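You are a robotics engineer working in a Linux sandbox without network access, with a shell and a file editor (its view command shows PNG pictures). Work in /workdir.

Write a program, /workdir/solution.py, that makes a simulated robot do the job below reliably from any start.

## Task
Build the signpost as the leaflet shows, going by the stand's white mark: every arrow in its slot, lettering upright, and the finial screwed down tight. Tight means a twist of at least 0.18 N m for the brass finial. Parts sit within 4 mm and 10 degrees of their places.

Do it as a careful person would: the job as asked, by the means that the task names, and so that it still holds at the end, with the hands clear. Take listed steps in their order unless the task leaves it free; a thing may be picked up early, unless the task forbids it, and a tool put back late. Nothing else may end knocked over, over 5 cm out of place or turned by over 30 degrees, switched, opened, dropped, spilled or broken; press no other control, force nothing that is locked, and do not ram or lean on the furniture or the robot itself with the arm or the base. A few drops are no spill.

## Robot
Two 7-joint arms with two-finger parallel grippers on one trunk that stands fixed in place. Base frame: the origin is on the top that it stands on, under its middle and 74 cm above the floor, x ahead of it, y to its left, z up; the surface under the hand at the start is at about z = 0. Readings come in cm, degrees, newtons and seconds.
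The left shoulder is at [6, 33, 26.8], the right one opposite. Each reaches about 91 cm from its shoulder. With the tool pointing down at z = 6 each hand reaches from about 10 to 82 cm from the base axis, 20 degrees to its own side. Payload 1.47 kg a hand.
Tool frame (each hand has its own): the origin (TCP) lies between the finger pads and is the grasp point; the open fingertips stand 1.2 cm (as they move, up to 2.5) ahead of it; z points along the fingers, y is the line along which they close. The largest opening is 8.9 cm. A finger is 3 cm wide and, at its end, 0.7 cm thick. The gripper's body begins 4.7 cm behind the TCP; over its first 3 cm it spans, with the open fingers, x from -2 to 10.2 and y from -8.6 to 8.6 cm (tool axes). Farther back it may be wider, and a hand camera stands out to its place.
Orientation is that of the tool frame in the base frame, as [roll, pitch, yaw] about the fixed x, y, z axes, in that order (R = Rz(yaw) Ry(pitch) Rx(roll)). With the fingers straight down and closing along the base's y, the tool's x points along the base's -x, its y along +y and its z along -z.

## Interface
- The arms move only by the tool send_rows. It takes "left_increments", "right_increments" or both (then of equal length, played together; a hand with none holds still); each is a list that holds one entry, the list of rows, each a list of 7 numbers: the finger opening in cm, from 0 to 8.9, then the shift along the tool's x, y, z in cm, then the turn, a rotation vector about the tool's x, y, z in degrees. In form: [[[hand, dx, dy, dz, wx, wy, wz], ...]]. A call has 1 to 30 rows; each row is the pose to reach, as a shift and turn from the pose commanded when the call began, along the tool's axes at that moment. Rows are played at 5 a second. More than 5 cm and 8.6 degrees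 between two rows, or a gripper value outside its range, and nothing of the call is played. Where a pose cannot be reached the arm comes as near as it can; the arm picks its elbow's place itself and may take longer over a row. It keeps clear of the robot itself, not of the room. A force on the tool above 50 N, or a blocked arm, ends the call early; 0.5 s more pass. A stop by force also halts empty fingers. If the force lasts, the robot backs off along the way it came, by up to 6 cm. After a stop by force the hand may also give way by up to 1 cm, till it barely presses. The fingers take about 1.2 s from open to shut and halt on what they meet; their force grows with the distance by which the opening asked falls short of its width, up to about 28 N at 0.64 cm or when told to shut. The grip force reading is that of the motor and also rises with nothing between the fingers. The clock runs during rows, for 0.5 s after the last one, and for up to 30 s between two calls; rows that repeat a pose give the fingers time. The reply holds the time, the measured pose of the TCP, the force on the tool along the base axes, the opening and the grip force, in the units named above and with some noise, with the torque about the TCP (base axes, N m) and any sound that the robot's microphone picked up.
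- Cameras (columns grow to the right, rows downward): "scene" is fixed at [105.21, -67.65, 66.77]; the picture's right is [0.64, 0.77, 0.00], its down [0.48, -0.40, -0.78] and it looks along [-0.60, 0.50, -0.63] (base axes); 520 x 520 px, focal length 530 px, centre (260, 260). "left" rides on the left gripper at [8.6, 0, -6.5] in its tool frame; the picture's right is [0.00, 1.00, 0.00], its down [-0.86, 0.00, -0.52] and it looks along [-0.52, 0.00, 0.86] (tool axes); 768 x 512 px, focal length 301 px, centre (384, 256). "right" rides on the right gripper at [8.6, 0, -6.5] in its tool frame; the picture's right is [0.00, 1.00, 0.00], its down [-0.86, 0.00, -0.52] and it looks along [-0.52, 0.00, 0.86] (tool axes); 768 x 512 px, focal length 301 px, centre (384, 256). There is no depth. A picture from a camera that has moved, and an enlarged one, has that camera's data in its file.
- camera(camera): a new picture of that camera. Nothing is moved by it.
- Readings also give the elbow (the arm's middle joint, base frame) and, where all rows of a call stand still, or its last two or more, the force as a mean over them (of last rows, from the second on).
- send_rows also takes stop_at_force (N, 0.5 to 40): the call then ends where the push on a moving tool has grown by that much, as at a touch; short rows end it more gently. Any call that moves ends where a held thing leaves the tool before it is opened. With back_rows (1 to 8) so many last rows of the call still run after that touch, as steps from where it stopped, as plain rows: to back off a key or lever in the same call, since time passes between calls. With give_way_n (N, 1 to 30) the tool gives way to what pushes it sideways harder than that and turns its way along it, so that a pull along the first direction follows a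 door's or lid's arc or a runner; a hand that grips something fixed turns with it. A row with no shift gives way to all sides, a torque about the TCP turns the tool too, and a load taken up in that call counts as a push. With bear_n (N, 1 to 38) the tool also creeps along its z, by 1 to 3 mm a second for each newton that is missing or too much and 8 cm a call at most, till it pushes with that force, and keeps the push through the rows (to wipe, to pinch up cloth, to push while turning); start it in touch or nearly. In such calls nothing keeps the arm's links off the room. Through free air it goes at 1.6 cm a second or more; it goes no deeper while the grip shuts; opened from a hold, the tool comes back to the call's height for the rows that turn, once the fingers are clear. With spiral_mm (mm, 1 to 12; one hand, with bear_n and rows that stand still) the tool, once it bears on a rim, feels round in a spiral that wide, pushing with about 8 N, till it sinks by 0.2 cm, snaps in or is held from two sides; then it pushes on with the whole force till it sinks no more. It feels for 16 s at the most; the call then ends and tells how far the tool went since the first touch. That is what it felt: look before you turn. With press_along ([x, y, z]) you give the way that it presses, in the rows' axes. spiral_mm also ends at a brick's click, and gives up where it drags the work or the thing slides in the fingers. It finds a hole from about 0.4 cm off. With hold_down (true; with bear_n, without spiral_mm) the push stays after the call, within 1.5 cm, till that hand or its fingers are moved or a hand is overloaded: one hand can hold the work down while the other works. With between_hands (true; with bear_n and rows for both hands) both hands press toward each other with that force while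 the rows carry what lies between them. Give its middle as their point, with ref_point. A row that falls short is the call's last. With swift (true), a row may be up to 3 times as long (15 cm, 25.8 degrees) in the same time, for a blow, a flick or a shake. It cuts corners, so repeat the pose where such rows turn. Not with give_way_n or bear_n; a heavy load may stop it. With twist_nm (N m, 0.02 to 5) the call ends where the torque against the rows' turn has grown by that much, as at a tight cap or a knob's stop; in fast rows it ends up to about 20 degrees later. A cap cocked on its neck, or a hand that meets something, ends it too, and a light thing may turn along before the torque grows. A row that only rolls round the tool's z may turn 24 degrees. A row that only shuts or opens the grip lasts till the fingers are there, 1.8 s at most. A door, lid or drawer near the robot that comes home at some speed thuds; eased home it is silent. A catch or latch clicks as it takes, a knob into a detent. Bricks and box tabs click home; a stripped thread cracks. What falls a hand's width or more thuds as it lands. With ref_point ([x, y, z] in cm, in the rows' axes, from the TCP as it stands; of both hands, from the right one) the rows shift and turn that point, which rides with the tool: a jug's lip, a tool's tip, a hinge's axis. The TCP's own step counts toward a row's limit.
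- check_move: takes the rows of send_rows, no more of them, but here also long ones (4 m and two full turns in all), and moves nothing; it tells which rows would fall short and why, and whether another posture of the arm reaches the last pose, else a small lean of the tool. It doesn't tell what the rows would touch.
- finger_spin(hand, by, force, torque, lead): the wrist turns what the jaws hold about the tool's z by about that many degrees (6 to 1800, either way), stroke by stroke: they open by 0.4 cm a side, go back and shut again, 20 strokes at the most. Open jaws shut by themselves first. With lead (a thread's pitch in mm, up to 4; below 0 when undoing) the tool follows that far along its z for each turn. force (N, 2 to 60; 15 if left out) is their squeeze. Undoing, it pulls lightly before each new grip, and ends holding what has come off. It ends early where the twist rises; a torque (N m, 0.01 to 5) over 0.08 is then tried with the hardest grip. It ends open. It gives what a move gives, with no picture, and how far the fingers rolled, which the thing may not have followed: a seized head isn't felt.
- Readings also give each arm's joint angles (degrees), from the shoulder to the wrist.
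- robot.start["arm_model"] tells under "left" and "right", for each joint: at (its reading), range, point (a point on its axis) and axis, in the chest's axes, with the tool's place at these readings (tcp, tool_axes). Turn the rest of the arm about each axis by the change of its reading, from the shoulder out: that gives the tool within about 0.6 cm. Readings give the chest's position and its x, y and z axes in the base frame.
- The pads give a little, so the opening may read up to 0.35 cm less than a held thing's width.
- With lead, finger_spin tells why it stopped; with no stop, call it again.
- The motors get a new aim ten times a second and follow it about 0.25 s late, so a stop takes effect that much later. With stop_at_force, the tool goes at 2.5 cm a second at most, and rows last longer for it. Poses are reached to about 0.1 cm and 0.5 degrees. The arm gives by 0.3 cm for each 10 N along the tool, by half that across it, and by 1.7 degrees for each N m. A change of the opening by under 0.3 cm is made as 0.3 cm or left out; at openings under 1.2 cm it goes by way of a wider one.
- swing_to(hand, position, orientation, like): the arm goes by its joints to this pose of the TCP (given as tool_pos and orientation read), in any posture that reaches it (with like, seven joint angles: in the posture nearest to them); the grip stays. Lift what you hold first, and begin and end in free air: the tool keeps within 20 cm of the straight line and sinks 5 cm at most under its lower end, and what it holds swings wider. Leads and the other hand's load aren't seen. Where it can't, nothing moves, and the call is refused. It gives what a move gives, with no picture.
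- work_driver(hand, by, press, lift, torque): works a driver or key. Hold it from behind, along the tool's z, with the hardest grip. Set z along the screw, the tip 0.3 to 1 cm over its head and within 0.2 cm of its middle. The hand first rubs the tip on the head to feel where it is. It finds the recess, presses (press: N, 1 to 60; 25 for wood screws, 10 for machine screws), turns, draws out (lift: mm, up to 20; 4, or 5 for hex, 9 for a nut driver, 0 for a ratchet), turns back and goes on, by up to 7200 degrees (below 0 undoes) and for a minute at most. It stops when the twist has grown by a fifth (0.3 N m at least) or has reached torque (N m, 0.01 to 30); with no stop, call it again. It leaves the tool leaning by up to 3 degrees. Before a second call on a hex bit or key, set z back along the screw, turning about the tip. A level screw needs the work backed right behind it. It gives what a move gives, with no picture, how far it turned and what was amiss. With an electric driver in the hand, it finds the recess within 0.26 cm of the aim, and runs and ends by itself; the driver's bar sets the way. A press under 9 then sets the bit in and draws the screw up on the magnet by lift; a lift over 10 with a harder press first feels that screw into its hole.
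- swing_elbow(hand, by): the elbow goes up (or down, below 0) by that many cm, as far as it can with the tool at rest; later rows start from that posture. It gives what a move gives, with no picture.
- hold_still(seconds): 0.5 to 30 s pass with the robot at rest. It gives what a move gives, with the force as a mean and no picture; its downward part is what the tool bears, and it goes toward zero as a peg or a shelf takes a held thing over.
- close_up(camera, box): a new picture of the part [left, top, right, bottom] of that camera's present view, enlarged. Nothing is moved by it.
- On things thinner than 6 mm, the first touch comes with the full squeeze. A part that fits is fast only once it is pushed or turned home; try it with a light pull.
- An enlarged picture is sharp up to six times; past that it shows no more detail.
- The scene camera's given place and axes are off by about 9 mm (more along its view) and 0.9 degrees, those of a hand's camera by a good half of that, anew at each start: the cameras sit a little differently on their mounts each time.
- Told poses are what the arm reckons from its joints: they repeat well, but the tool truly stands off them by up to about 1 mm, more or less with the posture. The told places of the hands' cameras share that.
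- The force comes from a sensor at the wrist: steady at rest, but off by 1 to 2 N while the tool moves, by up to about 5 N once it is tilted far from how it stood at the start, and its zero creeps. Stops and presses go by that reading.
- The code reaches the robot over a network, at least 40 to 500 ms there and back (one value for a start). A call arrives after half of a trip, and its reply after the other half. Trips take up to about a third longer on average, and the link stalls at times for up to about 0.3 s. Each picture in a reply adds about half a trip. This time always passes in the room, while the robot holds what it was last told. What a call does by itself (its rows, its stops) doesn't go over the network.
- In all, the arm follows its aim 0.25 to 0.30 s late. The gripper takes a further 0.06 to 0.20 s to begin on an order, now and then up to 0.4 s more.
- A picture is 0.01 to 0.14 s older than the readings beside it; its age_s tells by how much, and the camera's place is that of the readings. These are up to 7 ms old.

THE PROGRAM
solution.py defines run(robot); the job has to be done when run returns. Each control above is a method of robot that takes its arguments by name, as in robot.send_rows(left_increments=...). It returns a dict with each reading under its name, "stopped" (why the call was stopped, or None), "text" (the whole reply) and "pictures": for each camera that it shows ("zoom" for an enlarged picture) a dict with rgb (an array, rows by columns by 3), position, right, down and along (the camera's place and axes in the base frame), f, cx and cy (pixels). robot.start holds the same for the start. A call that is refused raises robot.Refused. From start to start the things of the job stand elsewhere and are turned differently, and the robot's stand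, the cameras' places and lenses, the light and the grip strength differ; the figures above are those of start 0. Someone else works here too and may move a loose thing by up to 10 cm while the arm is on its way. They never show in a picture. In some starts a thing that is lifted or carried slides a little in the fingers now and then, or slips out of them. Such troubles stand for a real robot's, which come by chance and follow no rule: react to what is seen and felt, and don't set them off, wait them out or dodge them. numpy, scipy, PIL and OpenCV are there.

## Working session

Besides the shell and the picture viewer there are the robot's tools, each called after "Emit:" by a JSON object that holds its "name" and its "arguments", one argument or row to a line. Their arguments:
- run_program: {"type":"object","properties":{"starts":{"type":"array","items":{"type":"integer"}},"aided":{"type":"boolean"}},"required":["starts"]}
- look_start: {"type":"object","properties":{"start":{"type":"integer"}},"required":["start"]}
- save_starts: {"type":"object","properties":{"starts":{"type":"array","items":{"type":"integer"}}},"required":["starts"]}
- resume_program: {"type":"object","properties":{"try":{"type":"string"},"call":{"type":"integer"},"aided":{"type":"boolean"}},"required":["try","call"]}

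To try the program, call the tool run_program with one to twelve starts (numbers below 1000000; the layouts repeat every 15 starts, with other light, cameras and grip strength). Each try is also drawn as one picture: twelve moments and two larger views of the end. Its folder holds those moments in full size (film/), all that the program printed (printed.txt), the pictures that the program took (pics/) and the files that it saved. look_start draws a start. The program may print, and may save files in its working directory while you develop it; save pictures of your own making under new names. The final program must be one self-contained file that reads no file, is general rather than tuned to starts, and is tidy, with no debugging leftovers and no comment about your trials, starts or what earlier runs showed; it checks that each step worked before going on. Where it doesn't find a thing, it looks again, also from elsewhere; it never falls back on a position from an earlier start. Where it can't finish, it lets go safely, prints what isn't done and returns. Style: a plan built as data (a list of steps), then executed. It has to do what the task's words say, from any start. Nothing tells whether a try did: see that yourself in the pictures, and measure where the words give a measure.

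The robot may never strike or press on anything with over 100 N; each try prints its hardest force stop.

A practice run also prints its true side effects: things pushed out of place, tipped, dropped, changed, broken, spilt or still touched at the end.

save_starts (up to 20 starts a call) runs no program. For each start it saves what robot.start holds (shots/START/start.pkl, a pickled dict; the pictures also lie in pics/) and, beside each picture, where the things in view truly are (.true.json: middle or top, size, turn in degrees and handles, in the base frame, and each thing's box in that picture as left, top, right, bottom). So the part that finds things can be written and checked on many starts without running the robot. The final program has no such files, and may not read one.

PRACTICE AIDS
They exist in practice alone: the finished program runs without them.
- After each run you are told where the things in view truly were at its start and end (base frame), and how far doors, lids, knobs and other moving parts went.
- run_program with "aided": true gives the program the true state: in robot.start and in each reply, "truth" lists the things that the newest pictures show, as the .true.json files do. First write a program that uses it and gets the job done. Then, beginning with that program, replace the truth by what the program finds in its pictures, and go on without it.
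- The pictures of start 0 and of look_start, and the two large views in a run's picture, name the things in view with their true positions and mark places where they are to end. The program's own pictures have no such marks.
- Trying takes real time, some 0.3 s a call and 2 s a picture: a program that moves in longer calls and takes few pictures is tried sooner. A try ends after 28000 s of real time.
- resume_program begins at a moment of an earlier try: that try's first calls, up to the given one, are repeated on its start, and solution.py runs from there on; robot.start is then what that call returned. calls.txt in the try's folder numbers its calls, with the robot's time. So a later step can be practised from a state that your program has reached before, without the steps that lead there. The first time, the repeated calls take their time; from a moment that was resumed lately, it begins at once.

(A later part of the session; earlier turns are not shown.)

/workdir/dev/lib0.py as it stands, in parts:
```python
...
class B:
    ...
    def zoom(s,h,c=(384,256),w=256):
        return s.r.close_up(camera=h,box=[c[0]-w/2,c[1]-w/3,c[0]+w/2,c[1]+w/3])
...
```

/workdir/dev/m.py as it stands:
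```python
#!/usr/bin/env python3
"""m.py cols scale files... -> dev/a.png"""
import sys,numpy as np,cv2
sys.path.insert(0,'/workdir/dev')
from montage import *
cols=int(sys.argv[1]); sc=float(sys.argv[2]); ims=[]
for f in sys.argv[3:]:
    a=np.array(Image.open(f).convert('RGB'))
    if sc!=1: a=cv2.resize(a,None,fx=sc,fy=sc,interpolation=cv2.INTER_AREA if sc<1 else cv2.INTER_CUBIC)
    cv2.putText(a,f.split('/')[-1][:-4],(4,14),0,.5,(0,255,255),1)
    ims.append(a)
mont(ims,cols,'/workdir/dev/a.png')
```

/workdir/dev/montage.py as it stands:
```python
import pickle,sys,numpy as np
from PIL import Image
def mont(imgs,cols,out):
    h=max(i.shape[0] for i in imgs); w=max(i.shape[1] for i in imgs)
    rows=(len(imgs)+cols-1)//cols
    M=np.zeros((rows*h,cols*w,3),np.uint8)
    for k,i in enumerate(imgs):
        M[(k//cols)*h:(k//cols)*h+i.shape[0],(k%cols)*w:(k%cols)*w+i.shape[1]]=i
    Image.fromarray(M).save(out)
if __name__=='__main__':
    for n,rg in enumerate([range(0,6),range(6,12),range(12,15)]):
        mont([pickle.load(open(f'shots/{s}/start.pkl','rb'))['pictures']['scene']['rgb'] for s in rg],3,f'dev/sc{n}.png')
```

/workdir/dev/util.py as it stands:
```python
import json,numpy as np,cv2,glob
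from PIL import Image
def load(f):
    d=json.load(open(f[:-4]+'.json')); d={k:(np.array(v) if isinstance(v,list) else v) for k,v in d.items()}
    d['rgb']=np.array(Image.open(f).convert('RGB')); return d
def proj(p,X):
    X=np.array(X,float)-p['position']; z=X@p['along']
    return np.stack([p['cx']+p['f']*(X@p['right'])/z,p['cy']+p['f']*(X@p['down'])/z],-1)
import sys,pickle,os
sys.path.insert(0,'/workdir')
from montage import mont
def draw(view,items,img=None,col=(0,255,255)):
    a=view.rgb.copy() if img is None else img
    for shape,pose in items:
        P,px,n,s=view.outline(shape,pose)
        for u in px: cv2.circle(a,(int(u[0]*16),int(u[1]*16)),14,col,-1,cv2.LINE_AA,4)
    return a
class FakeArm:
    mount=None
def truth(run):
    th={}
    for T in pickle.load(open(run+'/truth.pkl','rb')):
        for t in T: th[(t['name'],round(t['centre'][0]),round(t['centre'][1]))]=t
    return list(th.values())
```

Emit:
{"name": "run_program", "arguments": {
  "starts": [23,24,25,26,27,28,29],
  "aided": true
}}

```text
start 23: the program ran to its end; ended at 41 s after 23 calls; force stops 0; side effects: none; picture: runs/010_start23/film.png
truly, at the start (base frame, cm): signpost stand middle [43.2, -12.5, 11.6], turned 177.0 degrees; post collar middle [62.2, -21.2, 3.7], turned 135.0 degrees; slotted block middle [55.9, -27.6, 3.4], turned 139.0 degrees; slotted block middle [36.0, 9.6, 3.4], turned -83.0 degrees; slotted block middle [49.5, -33.9, 3.4], turned 132.0 degrees; arrow sign middle [23.8, 12.0, 3.0], turned 135.0 degrees; arrow sign middle [68.1, -32.3, 3.0], turned 135.0 degrees; arrow sign middle [16.4, 4.6, 3.0], turned 135.0 degrees; arrow sign middle [60.7, -39.6, 3.0], turned 135.0 degrees; arrow sign middle [27.5, 15.7, 3.0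], turned 135.0 degrees; arrow sign middle [71.8, -28.6, 3.0], turned 135.0 degrees; arrow sign middle [58.3, -44.8, 3.0], turned 111.0 degrees; arrow sign middle [20.1, 8.3, 3.0], turned 135.0 degrees; arrow sign middle [64.4, -35.9, 3.0], turned 135.0 degrees; brass finial middle [15.9, -1.2, 3.0], turned -148.0 degrees; leaflet middle [39.4, -49.6, 13.3], turned 139.0 degrees
truly, at the end (base frame, cm): signpost stand middle [43.2, -12.5, 11.6], turned 177.0 degrees; post collar middle [62.2, -21.2, 3.7], turned 135.0 degrees; slotted block middle [55.9, -27.6, 3.4], turned 139.0 degrees; slotted block middle [36.0, 9.6, 3.4], turned -83.0 degrees; slotted block middle [49.5, -33.9, 3.4], turned 132.0 degrees; slotted block middle [26.0, 0.6, 3.4], turned -15.0 degrees; arrow sign middle [23.8, 12.0, 3.0], turned 135.0 degrees; arrow sign middle [68.1, -32.3, 3.0], turned 135.0 degrees; arrow sign middle [16.4, 4.6, 3.0], turned 135.0 degrees; arrow sign middle [60.7, -39.6, 3.0], turned 135.0 degrees; arrow sign middle [27.5, 15.7, 3.0], turned 135.0 degrees; arrow sign middle [71.8, -28.6, 3.0], turned 135.0 degrees; arrow sign middle [58.3, -44.8, 3.0], turned 111.0 degrees; arrow sign middle [20.1, 8.3, 3.0], turned 135.0 degrees; arrow sign middle [64.4, -35.9, 3.0], turned 135.0 degrees; post roof middle [19.1, -11.1, 2.0], turned -151.0 degrees
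diff [  17.   -3.   -1.   95.   18.   96. -114.] [   6.9   -3.4    8.3   95.3   18.8   96.3 -114.2]

start 24: the program ran to its end; ended at 36 s after 23 calls; force stops 0; side effects: none; picture: runs/010_start24/film.png
truly, at the start (base frame, cm): signpost stand middle [44.2, -10.0, 11.6], turned -139.0 degrees; post collar middle [63.5, -25.1, 3.7], turned -96.0 degrees; slotted block middle [55.9, -27.6, 3.4], turned 139.0 degrees; slotted block middle [37.0, 7.4, 3.4], turned 37.0 degrees; slotted block middle [51.2, -34.3, 3.4], turned 130.0 degrees; slotted block middle [29.3, 2.9, 3.4], turned 117.0 degrees; arrow sign middle [19.9, 15.8, 3.0], turned 120.0 degrees; arrow sign middle [68.1, -32.3, 3.0], turned 135.0 degrees; arrow sign middle [16.4, 4.6, 3.0], turned 135.0 degrees; arrow sign middle [60.7, -39.6, 3.0], turned 135.0 degrees; arrow sign middle [24.8, 19.2, 3.0], turned -55.0 degrees; arrow sign middle [75.4, -35.7, 2.5], turned -35.0 degrees; arrow sign middle [57.1, -43.3, 3.0], turned 135.0 degrees; arrow sign middle [20.1, 8.3, 3.0], turned 135.0 degrees; arrow sign middle [64.4, -35.9, 3.0], turned 135.0 degrees; post roof middle [22.5, -8.2, 2.4], turned -12.0 degrees
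truly, at the end (base frame, cm): signpost stand middle [44.2, -10.0, 11.6], turned -139.0 degrees; post collar middle [63.5, -25.1, 3.7], turned -96.0 degrees; slotted block middle [55.9, -27.6, 3.4], turned 139.0 degrees; slotted block middle [37.0, 7.4, 3.4], turned 37.0 degrees; slotted block middle [51.2, -34.3, 3.4], turned 130.0 degrees; slotted block middle [29.3, 2.9, 3.4], turned 117.0 degrees; arrow sign middle [19.9, 15.8, 3.0], turned 120.0 degrees; arrow sign middle [68.1, -32.3, 3.0], turned 135.0 degrees; arrow sign middle [16.4, 4.6, 3.0], turned 135.0 degrees; arrow sign middle [60.7, -39.6, 3.0], turned 135.0 degrees; arrow sign middle [24.8, 19.2, 3.0], turned -55.0 degrees; arrow sign middle [75.4, -35.7, 2.5], turned -35.0 degrees; arrow sign middle [57.1, -43.3, 3.0], turned 135.0 degrees; arrow sign middle [20.1, 8.3, 3.0], turned 135.0 degrees; arrow sign middle [64.4, -35.9, 3.0], turned 135.0 degrees; post roof middle [22.5, -8.2, 2.4], turned -12.0 degrees
diff [  19.    0.   -1.   92.   19.   96. -111.] [   9.1    0.2    9.4   91.3   18.3   95.9 -111. ]

start 25: the program ran to its end; ended at 36 s after 23 calls; force stops 0; side effects: none; picture: runs/010_start25/film.png
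truly, at the start (base frame, cm): signpost stand middle [43.2, -11.3, 11.6], turned 91.0 degrees; post collar middle [62.2, -21.2, 3.7], turned 135.0 degrees; slotted block middle [55.9, -27.6, 3.4], turned 139.0 degrees; slotted block middle [38.6, 7.2, 3.4], turned 126.0 degrees; slotted block middle [49.5, -33.9, 3.4], turned 132.0 degrees; slotted block middle [30.3, -0.1, 3.4], turned 135.0 degrees; arrow sign middle [24.3, 11.4, 3.0], turned 135.0 degrees; arrow sign middle [68.1, -32.3, 3.0], turned 135.0 degrees; arrow sign middle [13.5, 8.4, 3.0], turned -38.0 degrees; arrow sign middle [60.7, -39.6, 3.0], turned 135.0 degrees; arrow sign middle [28.8, 11.9, 3.0], turned 127.0 degrees; arrow sign middle [78.2, -28.7, 2.6], turned -89.0 degrees; arrow sign middle [57.1, -43.3, 3.0], turned 135.0 degrees; arrow sign middle [20.1, 8.1, 3.0], turned -31.0 degrees; arrow sign middle [64.4, -35.9, 3.0], turned 135.0 degrees; post roof middle [18.0, -11.9, 1.6], turned -79.0 degrees
truly, at the end (base frame, cm): signpost stand middle [43.2, -11.3, 11.6], turned 91.0 degrees; post collar middle [62.2, -21.2, 3.7], turned 135.0 degrees; slotted block middle [55.9, -27.6, 3.4], turned 139.0 degrees; slotted block middle [38.6, 7.2, 3.4], turned 126.0 degrees; slotted block middle [49.5, -33.9, 3.4], turned 132.0 degrees; slotted block middle [30.3, -0.1, 3.4], turned 135.0 degrees; arrow sign middle [24.3, 11.4, 3.0], turned 135.0 degrees; arrow sign middle [68.1, -32.3, 3.0], turned 135.0 degrees; arrow sign middle [13.5, 8.4, 3.0], turned -38.0 degrees; arrow sign middle [60.7, -39.6, 3.0], turned 135.0 degrees; arrow sign middle [28.8, 11.9, 3.0], turned 127.0 degrees; arrow sign middle [78.2, -28.7, 2.6], turned -89.0 degrees; arrow sign middle [57.1, -43.3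, 3.0], turned 135.0 degrees; arrow sign middle [20.1, 8.1, 3.0], turned -31.0 degrees; arrow sign middle [64.4, -35.9, 3.0], turned 135.0 degrees; post roof middle [18.0, -11.9, 1.6], turned -79.0 degrees
diff [  18.   -3.   -1.   95.   18.   96. -112.] [   8.9   -2.6    7.9   94.5   18.9   95.9 -112.5]

start 26: the program ran to its end; ended at 33 s after 23 calls; force stops 0; side effects: none; picture: runs/010_start26/film.png
truly, at the start (base frame, cm): signpost stand middle [44.6, -11.0, 11.6], turned 130.0 degrees; post collar middle [67.1, -26.7, 3.7], turned 56.0 degrees; slotted block middle [55.1, -27.3, 3.4], turned 139.0 degrees; slotted block middle [34.6, 6.4, 3.4], turned 130.0 degrees; slotted block middle [48.7, -33.7, 3.4], turned 132.0 degrees; slotted block middle [28.3, 0.0, 3.4], turned 141.0 degrees; arrow sign middle [24.8, 6.1, 3.0], turned -149.0 degrees; arrow sign middle [67.2, -32.1, 3.0], turned 135.0 degrees; arrow sign middle [16.4, 4.6, 3.0], turned 135.0 degrees; arrow sign middle [59.9, -39.4, 3.0], turned 135.0 degrees; arrow sign middle [24.8, 20.3, 3.0], turned 130.0 degrees; arrow sign middle [78.9, -30.3, 0.6], turned -90.0 degrees; arrow sign middle [55.0, -41.4, 3.0], turned 134.0 degrees; arrow sign middle [63.6, -35.8, 3.0], turned 135.0 degrees; post roof middle [21.9, -6.4, 2.4], turned 135.0 degrees; brass finial middle [9.5, 5.6, 3.0], turned 49.0 degrees
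truly, at the end (base frame, cm): signpost stand middle [44.6, -11.0, 11.6], turned 130.0 degrees; post collar middle [67.1, -26.7, 3.7], turned 56.0 degrees; slotted block middle [55.1, -27.3, 3.4], turned 139.0 degrees; slotted block middle [34.6, 6.4, 3.4], turned 130.0 degrees; slotted block middle [48.7, -33.7, 3.4], turned 132.0 degrees; slotted block middle [28.3, 0.0, 3.4], turned 141.0 degrees; arrow sign middle [24.8, 6.1, 3.0], turned -149.0 degrees; arrow sign middle [67.2, -32.1, 3.0], turned 135.0 degrees; arrow sign middle [16.4, 4.6, 3.0], turned 135.0 degrees; arrow sign middle [59.9, -39.4, 3.0], turned 135.0 degrees; arrow sign middle [24.8, 20.3, 3.0], turned 130.0 degrees; arrow sign middle [78.9, -30.3, 0.6], turned -90.0 degrees; arrow sign middle [55.0, -41.4, 3.0], turned 134.0 degrees; arrow sign middle [17.1, 10.2, 3.0], turned -37.0 degrees; arrow sign middle [63.6, -35.8, 3.0], turned 135.0 degrees; post roof middle [21.9, -6.4, 2.4], turned 135.0 degrees

start 27: the program ran to its end; ended at 39 s after 23 calls; force stops 0; side effects: none; picture: runs/010_start27/film.png
truly, at the start (base frame, cm): signpost stand middle [44.7, -11.4, 11.6], turned 105.0 degrees; post collar middle [61.2, -23.5, 3.7], turned 123.0 degrees; slotted block middle [56.0, -27.4, 3.4], turned 137.0 degrees; slotted block middle [38.0, 6.0, 3.4], turned -169.0 degrees; slotted block middle [49.4, -33.5, 3.4], turned 130.0 degrees; slotted block middle [28.3, 0.0, 3.4], turned 141.0 degrees; arrow sign middle [22.1, 13.4, 3.0], turned 136.0 degrees; arrow sign middle [68.0, -32.7, 3.0], turned 133.0 degrees; arrow sign middle [16.4, 4.6, 3.0], turned 135.0 degrees; arrow sign middle [59.6, -37.1, 3.0], turned 131.0 degrees; arrow sign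 middle [27.5, 15.7, 3.0], turned 135.0 degrees; arrow sign middle [73.4, -26.9, 3.0], turned -178.0 degrees; arrow sign middle [54.8, -42.2, 3.0], turned -23.0 degrees; arrow sign middle [20.1, 8.3, 3.0], turned 135.0 degrees; arrow sign middle [64.2, -36.2, 3.0], turned 133.0 degrees; post roof middle [21.9, -6.4, 2.4], turned 135.0 degrees
truly, at the end (base frame, cm): signpost stand middle [44.7, -11.4, 11.6], turned 105.0 degrees; post collar middle [61.2, -23.5, 3.7], turned 123.0 degrees; slotted block middle [56.0, -27.4, 3.4], turned 137.0 degrees; slotted block middle [38.0, 6.0, 3.4], turned -169.0 degrees; slotted block middle [49.4, -33.5, 3.4], turned 130.0 degrees; slotted block middle [28.3, 0.0, 3.4], turned 141.0 degrees; arrow sign middle [22.1, 13.4, 3.0], turned 136.0 degrees; arrow sign middle [68.0, -32.7, 3.0], turned 133.0 degrees; arrow sign middle [16.4, 4.6, 3.0], turned 135.0 degrees; arrow sign middle [59.6, -37.1, 3.0], turned 131.0 degrees; arrow sign middle [27.5, 15.7, 3.0], turned 135.0 degrees; arrow sign middle [73.4, -26.9, 3.0], turned -178.0 degrees; arrow sign middle [54.8, -42.2, 3.0], turned -23.0 degrees; arrow sign middle [20.1, 8.3, 3.0], turned 135.0 degrees; arrow sign middle [64.2, -36.2, 3.0], turned 133.0 degrees; post roof middle [21.9, -6.4, 2.4], turned 135.0 degrees
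diff [  17.    0.   -1.   91.   18.   96. -113.] [   6.3    0.3   10.3   91.2   18.1   96.4 -112.8]

start 28: the program ran to its end; ended at 34 s after 23 calls; force stops 0; side effects: none; picture: runs/010_start28/film.png
truly, at the start (base frame, cm): signpost stand middle [46.6, -12.6, 11.6], turned -54.0 degrees; post collar middle [62.2, -21.2, 3.7], turned 135.0 degrees; slotted block middle [59.1, -27.6, 3.4], turned -83.0 degrees; slotted block middle [37.0, 7.6, 3.4], turned 100.0 degrees; slotted block middle [49.5, -33.9, 3.4], turned 132.0 degrees; slotted block middle [29.7, -1.5, 3.4], turned -95.0 degrees; arrow sign middle [23.8, 12.0, 3.0], turned 135.0 degrees; arrow sign middle [68.1, -32.3, 3.0], turned 135.0 degrees; arrow sign middle [10.5, 6.9, 3.0], turned -145.0 degrees; arrow sign middle [60.7, -39.6, 3.0], turned 135.0 degrees; arrow sign middle [25.1, 18.3, 3.0], turned 150.0 degrees; arrow sign middle [76.8, -33.8, 2.6], turned 97.0 degrees; arrow sign middle [59.0, -47.2, 3.0], turned 103.0 degrees; arrow sign middle [20.1, 8.3, 3.0], turned 135.0 degrees; arrow sign middle [64.4, -35.9, 3.0], turned 135.0 degrees; post roof middle [21.9, -6.4, 2.4], turned 135.0 degrees
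truly, at the end (base frame, cm): signpost stand middle [46.6, -12.6, 11.6], turned -54.0 degrees; post collar middle [62.2, -21.2, 3.7], turned 135.0 degrees; slotted block middle [59.1, -27.6, 3.4], turned -83.0 degrees; slotted block middle [37.0, 7.6, 3.4], turned 100.0 degrees; slotted block middle [49.5, -33.9, 3.4], turned 132.0 degrees; slotted block middle [29.7, -1.5, 3.4], turned -95.0 degrees; arrow sign middle [23.8, 12.0, 3.0], turned 135.0 degrees; arrow sign middle [68.1, -32.3, 3.0], turned 135.0 degrees; arrow sign middle [10.5, 6.9, 3.0], turned -145.0 degrees; arrow sign middle [60.7, -39.6, 3.0], turned 135.0 degrees; arrow sign middle [25.1, 18.3, 3.0], turned 150.0 degrees; arrow sign middle [76.8, -33.8, 2.6], turned 97.0 degrees; arrow sign middle [59.0, -47.2, 3.0], turned 103.0 degrees; arrow sign middle [20.1, 8.3, 3.0], turned 135.0 degrees; arrow sign middle [64.4, -35.9, 3.0], turned 135.0 degrees; post roof middle [21.9, -6.4, 2.4], turned 135.0 degrees
diff [  15.    3.   -1.   87.   18.   98. -115.] [   5.8    3.4    9.2   87.5   17.6   97.6 -114. ]

start 29: the program ran to its end; ended at 34 s after 23 calls; force stops 0; side effects: none; picture: runs/010_start29/film.png
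truly, at the start (base frame, cm): signpost stand middle [47.4, -11.3, 11.6], turned -60.0 degrees; post collar middle [62.2, -21.2, 3.7], turned 135.0 degrees; slotted block middle [55.9, -26.6, 3.4], turned -55.0 degrees; slotted block middle [36.8, 5.8, 3.4], turned -35.0 degrees; slotted block middle [49.5, -33.9, 3.4], turned 132.0 degrees; slotted block middle [28.3, 0.0, 3.4], turned 141.0 degrees; arrow sign middle [23.8, 12.0, 3.0], turned 135.0 degrees; arrow sign middle [70.1, -33.3, 3.0], turned -32.0 degrees; arrow sign middle [16.4, 4.6, 3.0], turned 135.0 degrees; arrow sign middle [60.7, -39.6, 3.0], turned 135.0 degrees; arrow sign middle [25.2, 18.9, 3.0], turned -12.0 degrees; arrow sign middle [78.4, -29.5, 2.7], turned -156.0 degrees; arrow sign middle [57.1, -43.3, 3.0], turned 135.0 degrees; arrow sign middle [20.1, 8.3, 3.0], turned 135.0 degrees; arrow sign middle [64.4, -35.9, 3.0], turned 135.0 degrees; post roof middle [21.4, -9.0, 2.4], turned 138.0 degrees
truly, at the end (base frame, cm): signpost stand middle [47.4, -11.3, 11.6], turned -60.0 degrees; post collar middle [62.2, -21.2, 3.7], turned 135.0 degrees; slotted block middle [55.9, -26.6, 3.4], turned -55.0 degrees; slotted block middle [36.8, 5.8, 3.4], turned -35.0 degrees; slotted block middle [49.5, -33.9, 3.4], turned 132.0 degrees; slotted block middle [28.3, 0.0, 3.4], turned 141.0 degrees; arrow sign middle [23.8, 12.0, 3.0], turned 135.0 degrees; arrow sign middle [70.1, -33.3, 3.0], turned -32.0 degrees; arrow sign middle [16.4, 4.6, 3.0], turned 135.0 degrees; arrow sign middle [60.7, -39.6, 3.0], turned 135.0 degrees; arrow sign middle [25.2, 18.9, 3.0], turned -12.0 degrees; arrow sign middle [78.4, -29.5, 2.7], turned -156.0 degrees; arrow sign middle [57.1, -43.3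, 3.0], turned 135.0 degrees; arrow sign middle [20.1, 8.3, 3.0], turned 135.0 degrees; arrow sign middle [64.4, -35.9, 3.0], turned 135.0 degrees; post roof middle [21.4, -9.0, 2.4], turned 138.0 degrees
```

```bash
cd /workdir && ls runs/010_start23/pics/ | grep png; cat > dev/e5.py <<'EOF'
from util import *
ims=[]
for s in range(23,30):
    F=sorted(glob.glob(f'runs/010_start{s}/pics/*zoom.png')); a=load(F[4])['rgb'][::-1,::-1].copy(); ims.append(a[0:400,60:740].copy())
mont(ims,2,'dev/a.png')
EOF
python3 dev/e5.py
```

```text
000_left.png
000_right.png
000_scene.png
006_zoom.png
009_zoom.png
011_zoom.png
014_zoom.png
016_zoom.png
019_zoom.png
021_zoom.png
024_zoom.png
026_zoom.png
029_zoom.png
```

View /workdir/dev/a.png

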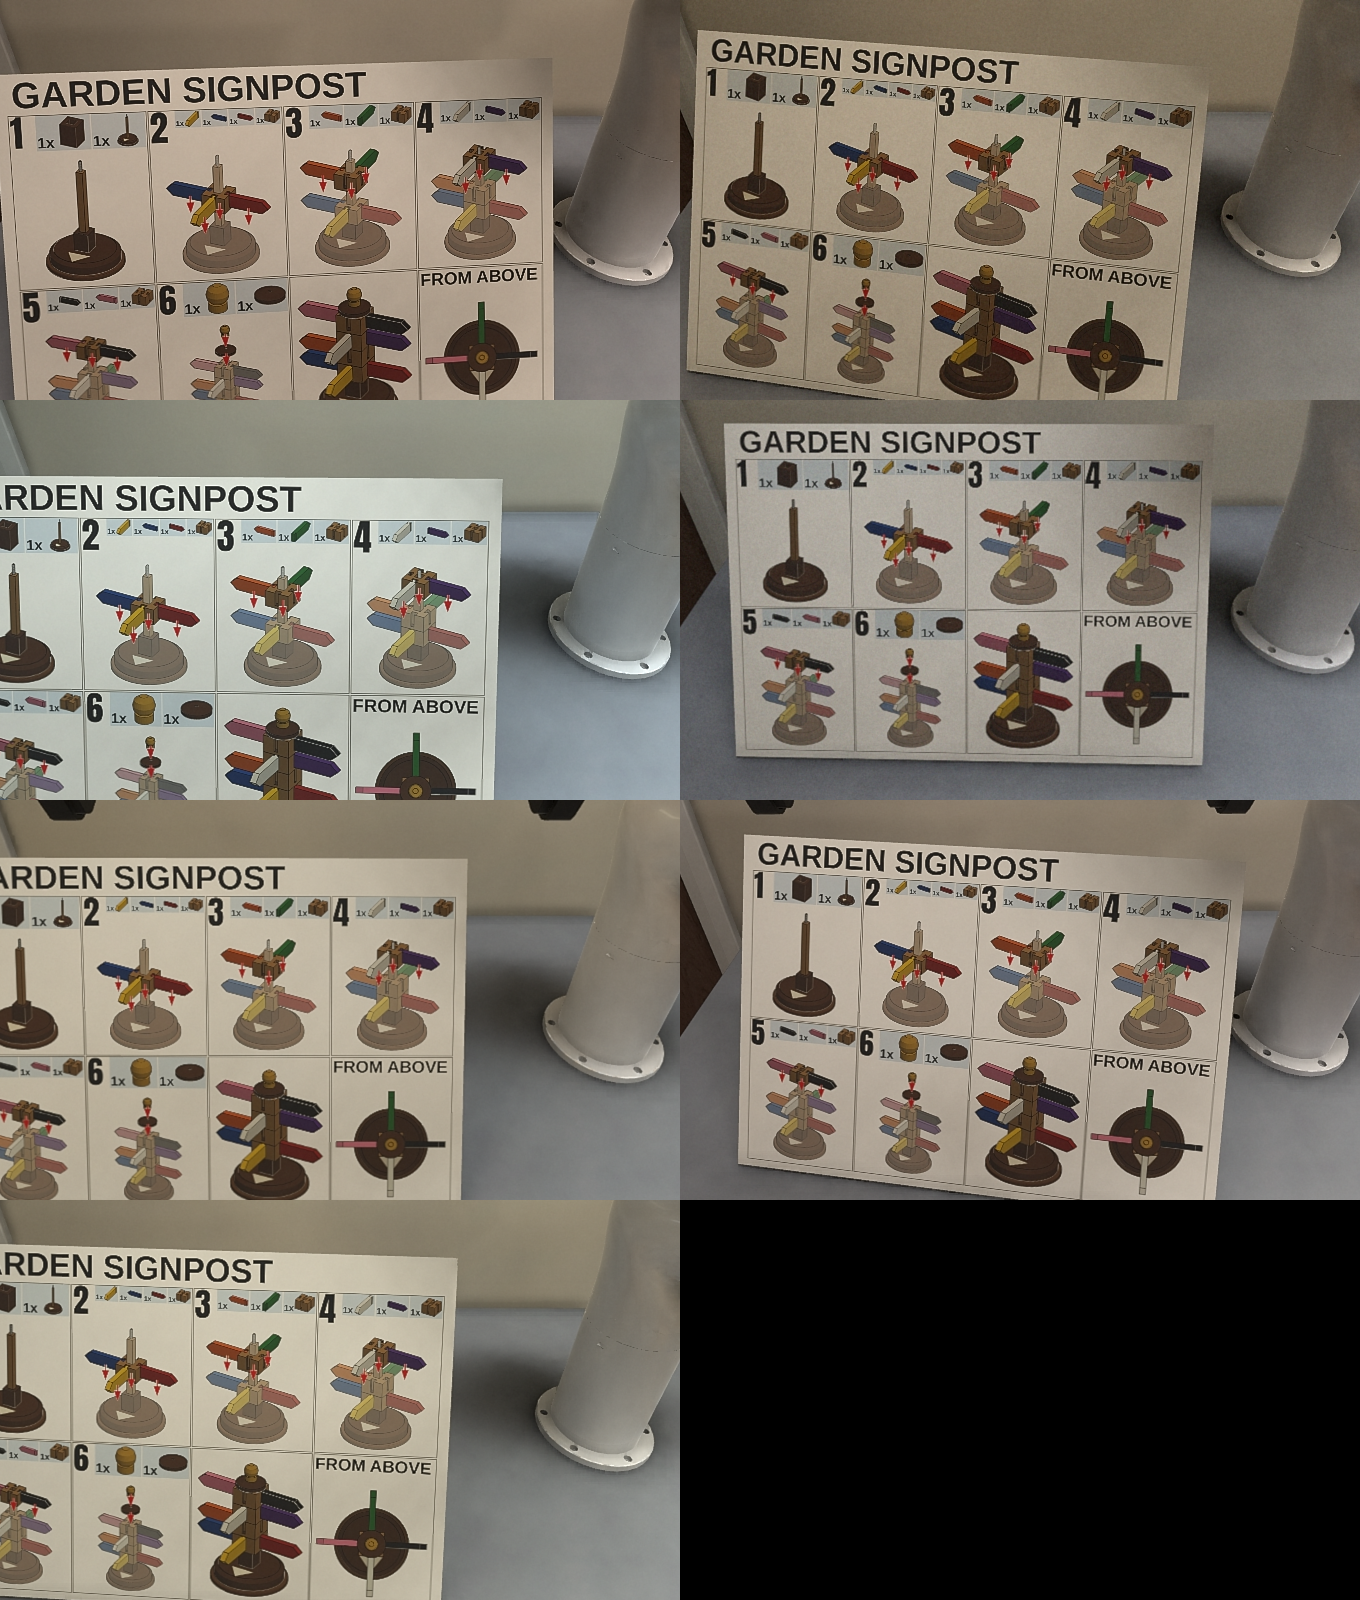

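```bash
cd /workdir && python3 dev/m.py 2 1 runs/010_start26/pics/{009,014}_zoom.png runs/010_start25/pics/{006,014}_zoom.png runs/008_start2/pics/$(ls runs/008_start2/pics | grep zoom.png | head -1) runs/008_start2/pics/$(ls runs/008_start2/pics | grep zoom.png | sed -n 4p)
```

```text
Traceback (most recent call last):
  File "/workdir/dev/m.py", line 8, in <module>
    a=np.array(Image.open(f).convert('RGB'))
               ~~~~~~~~~~^^^
FileNotFoundError: [Errno 2] No such file or directory: 'runs/010_start26/pics/014_zoom.png'
```

```bash
cd /workdir && z(){ ls runs/$1/pics/*zoom.png | sed -n ${2}p; }; python3 dev/m.py 2 1 $(z 010_start26 2) $(z 010_start26 4) $(z 010_start25 1) $(z 010_start25 4) $(z 008_start2 4) $(z 008_start2 1)
```

```text
(no output)
```

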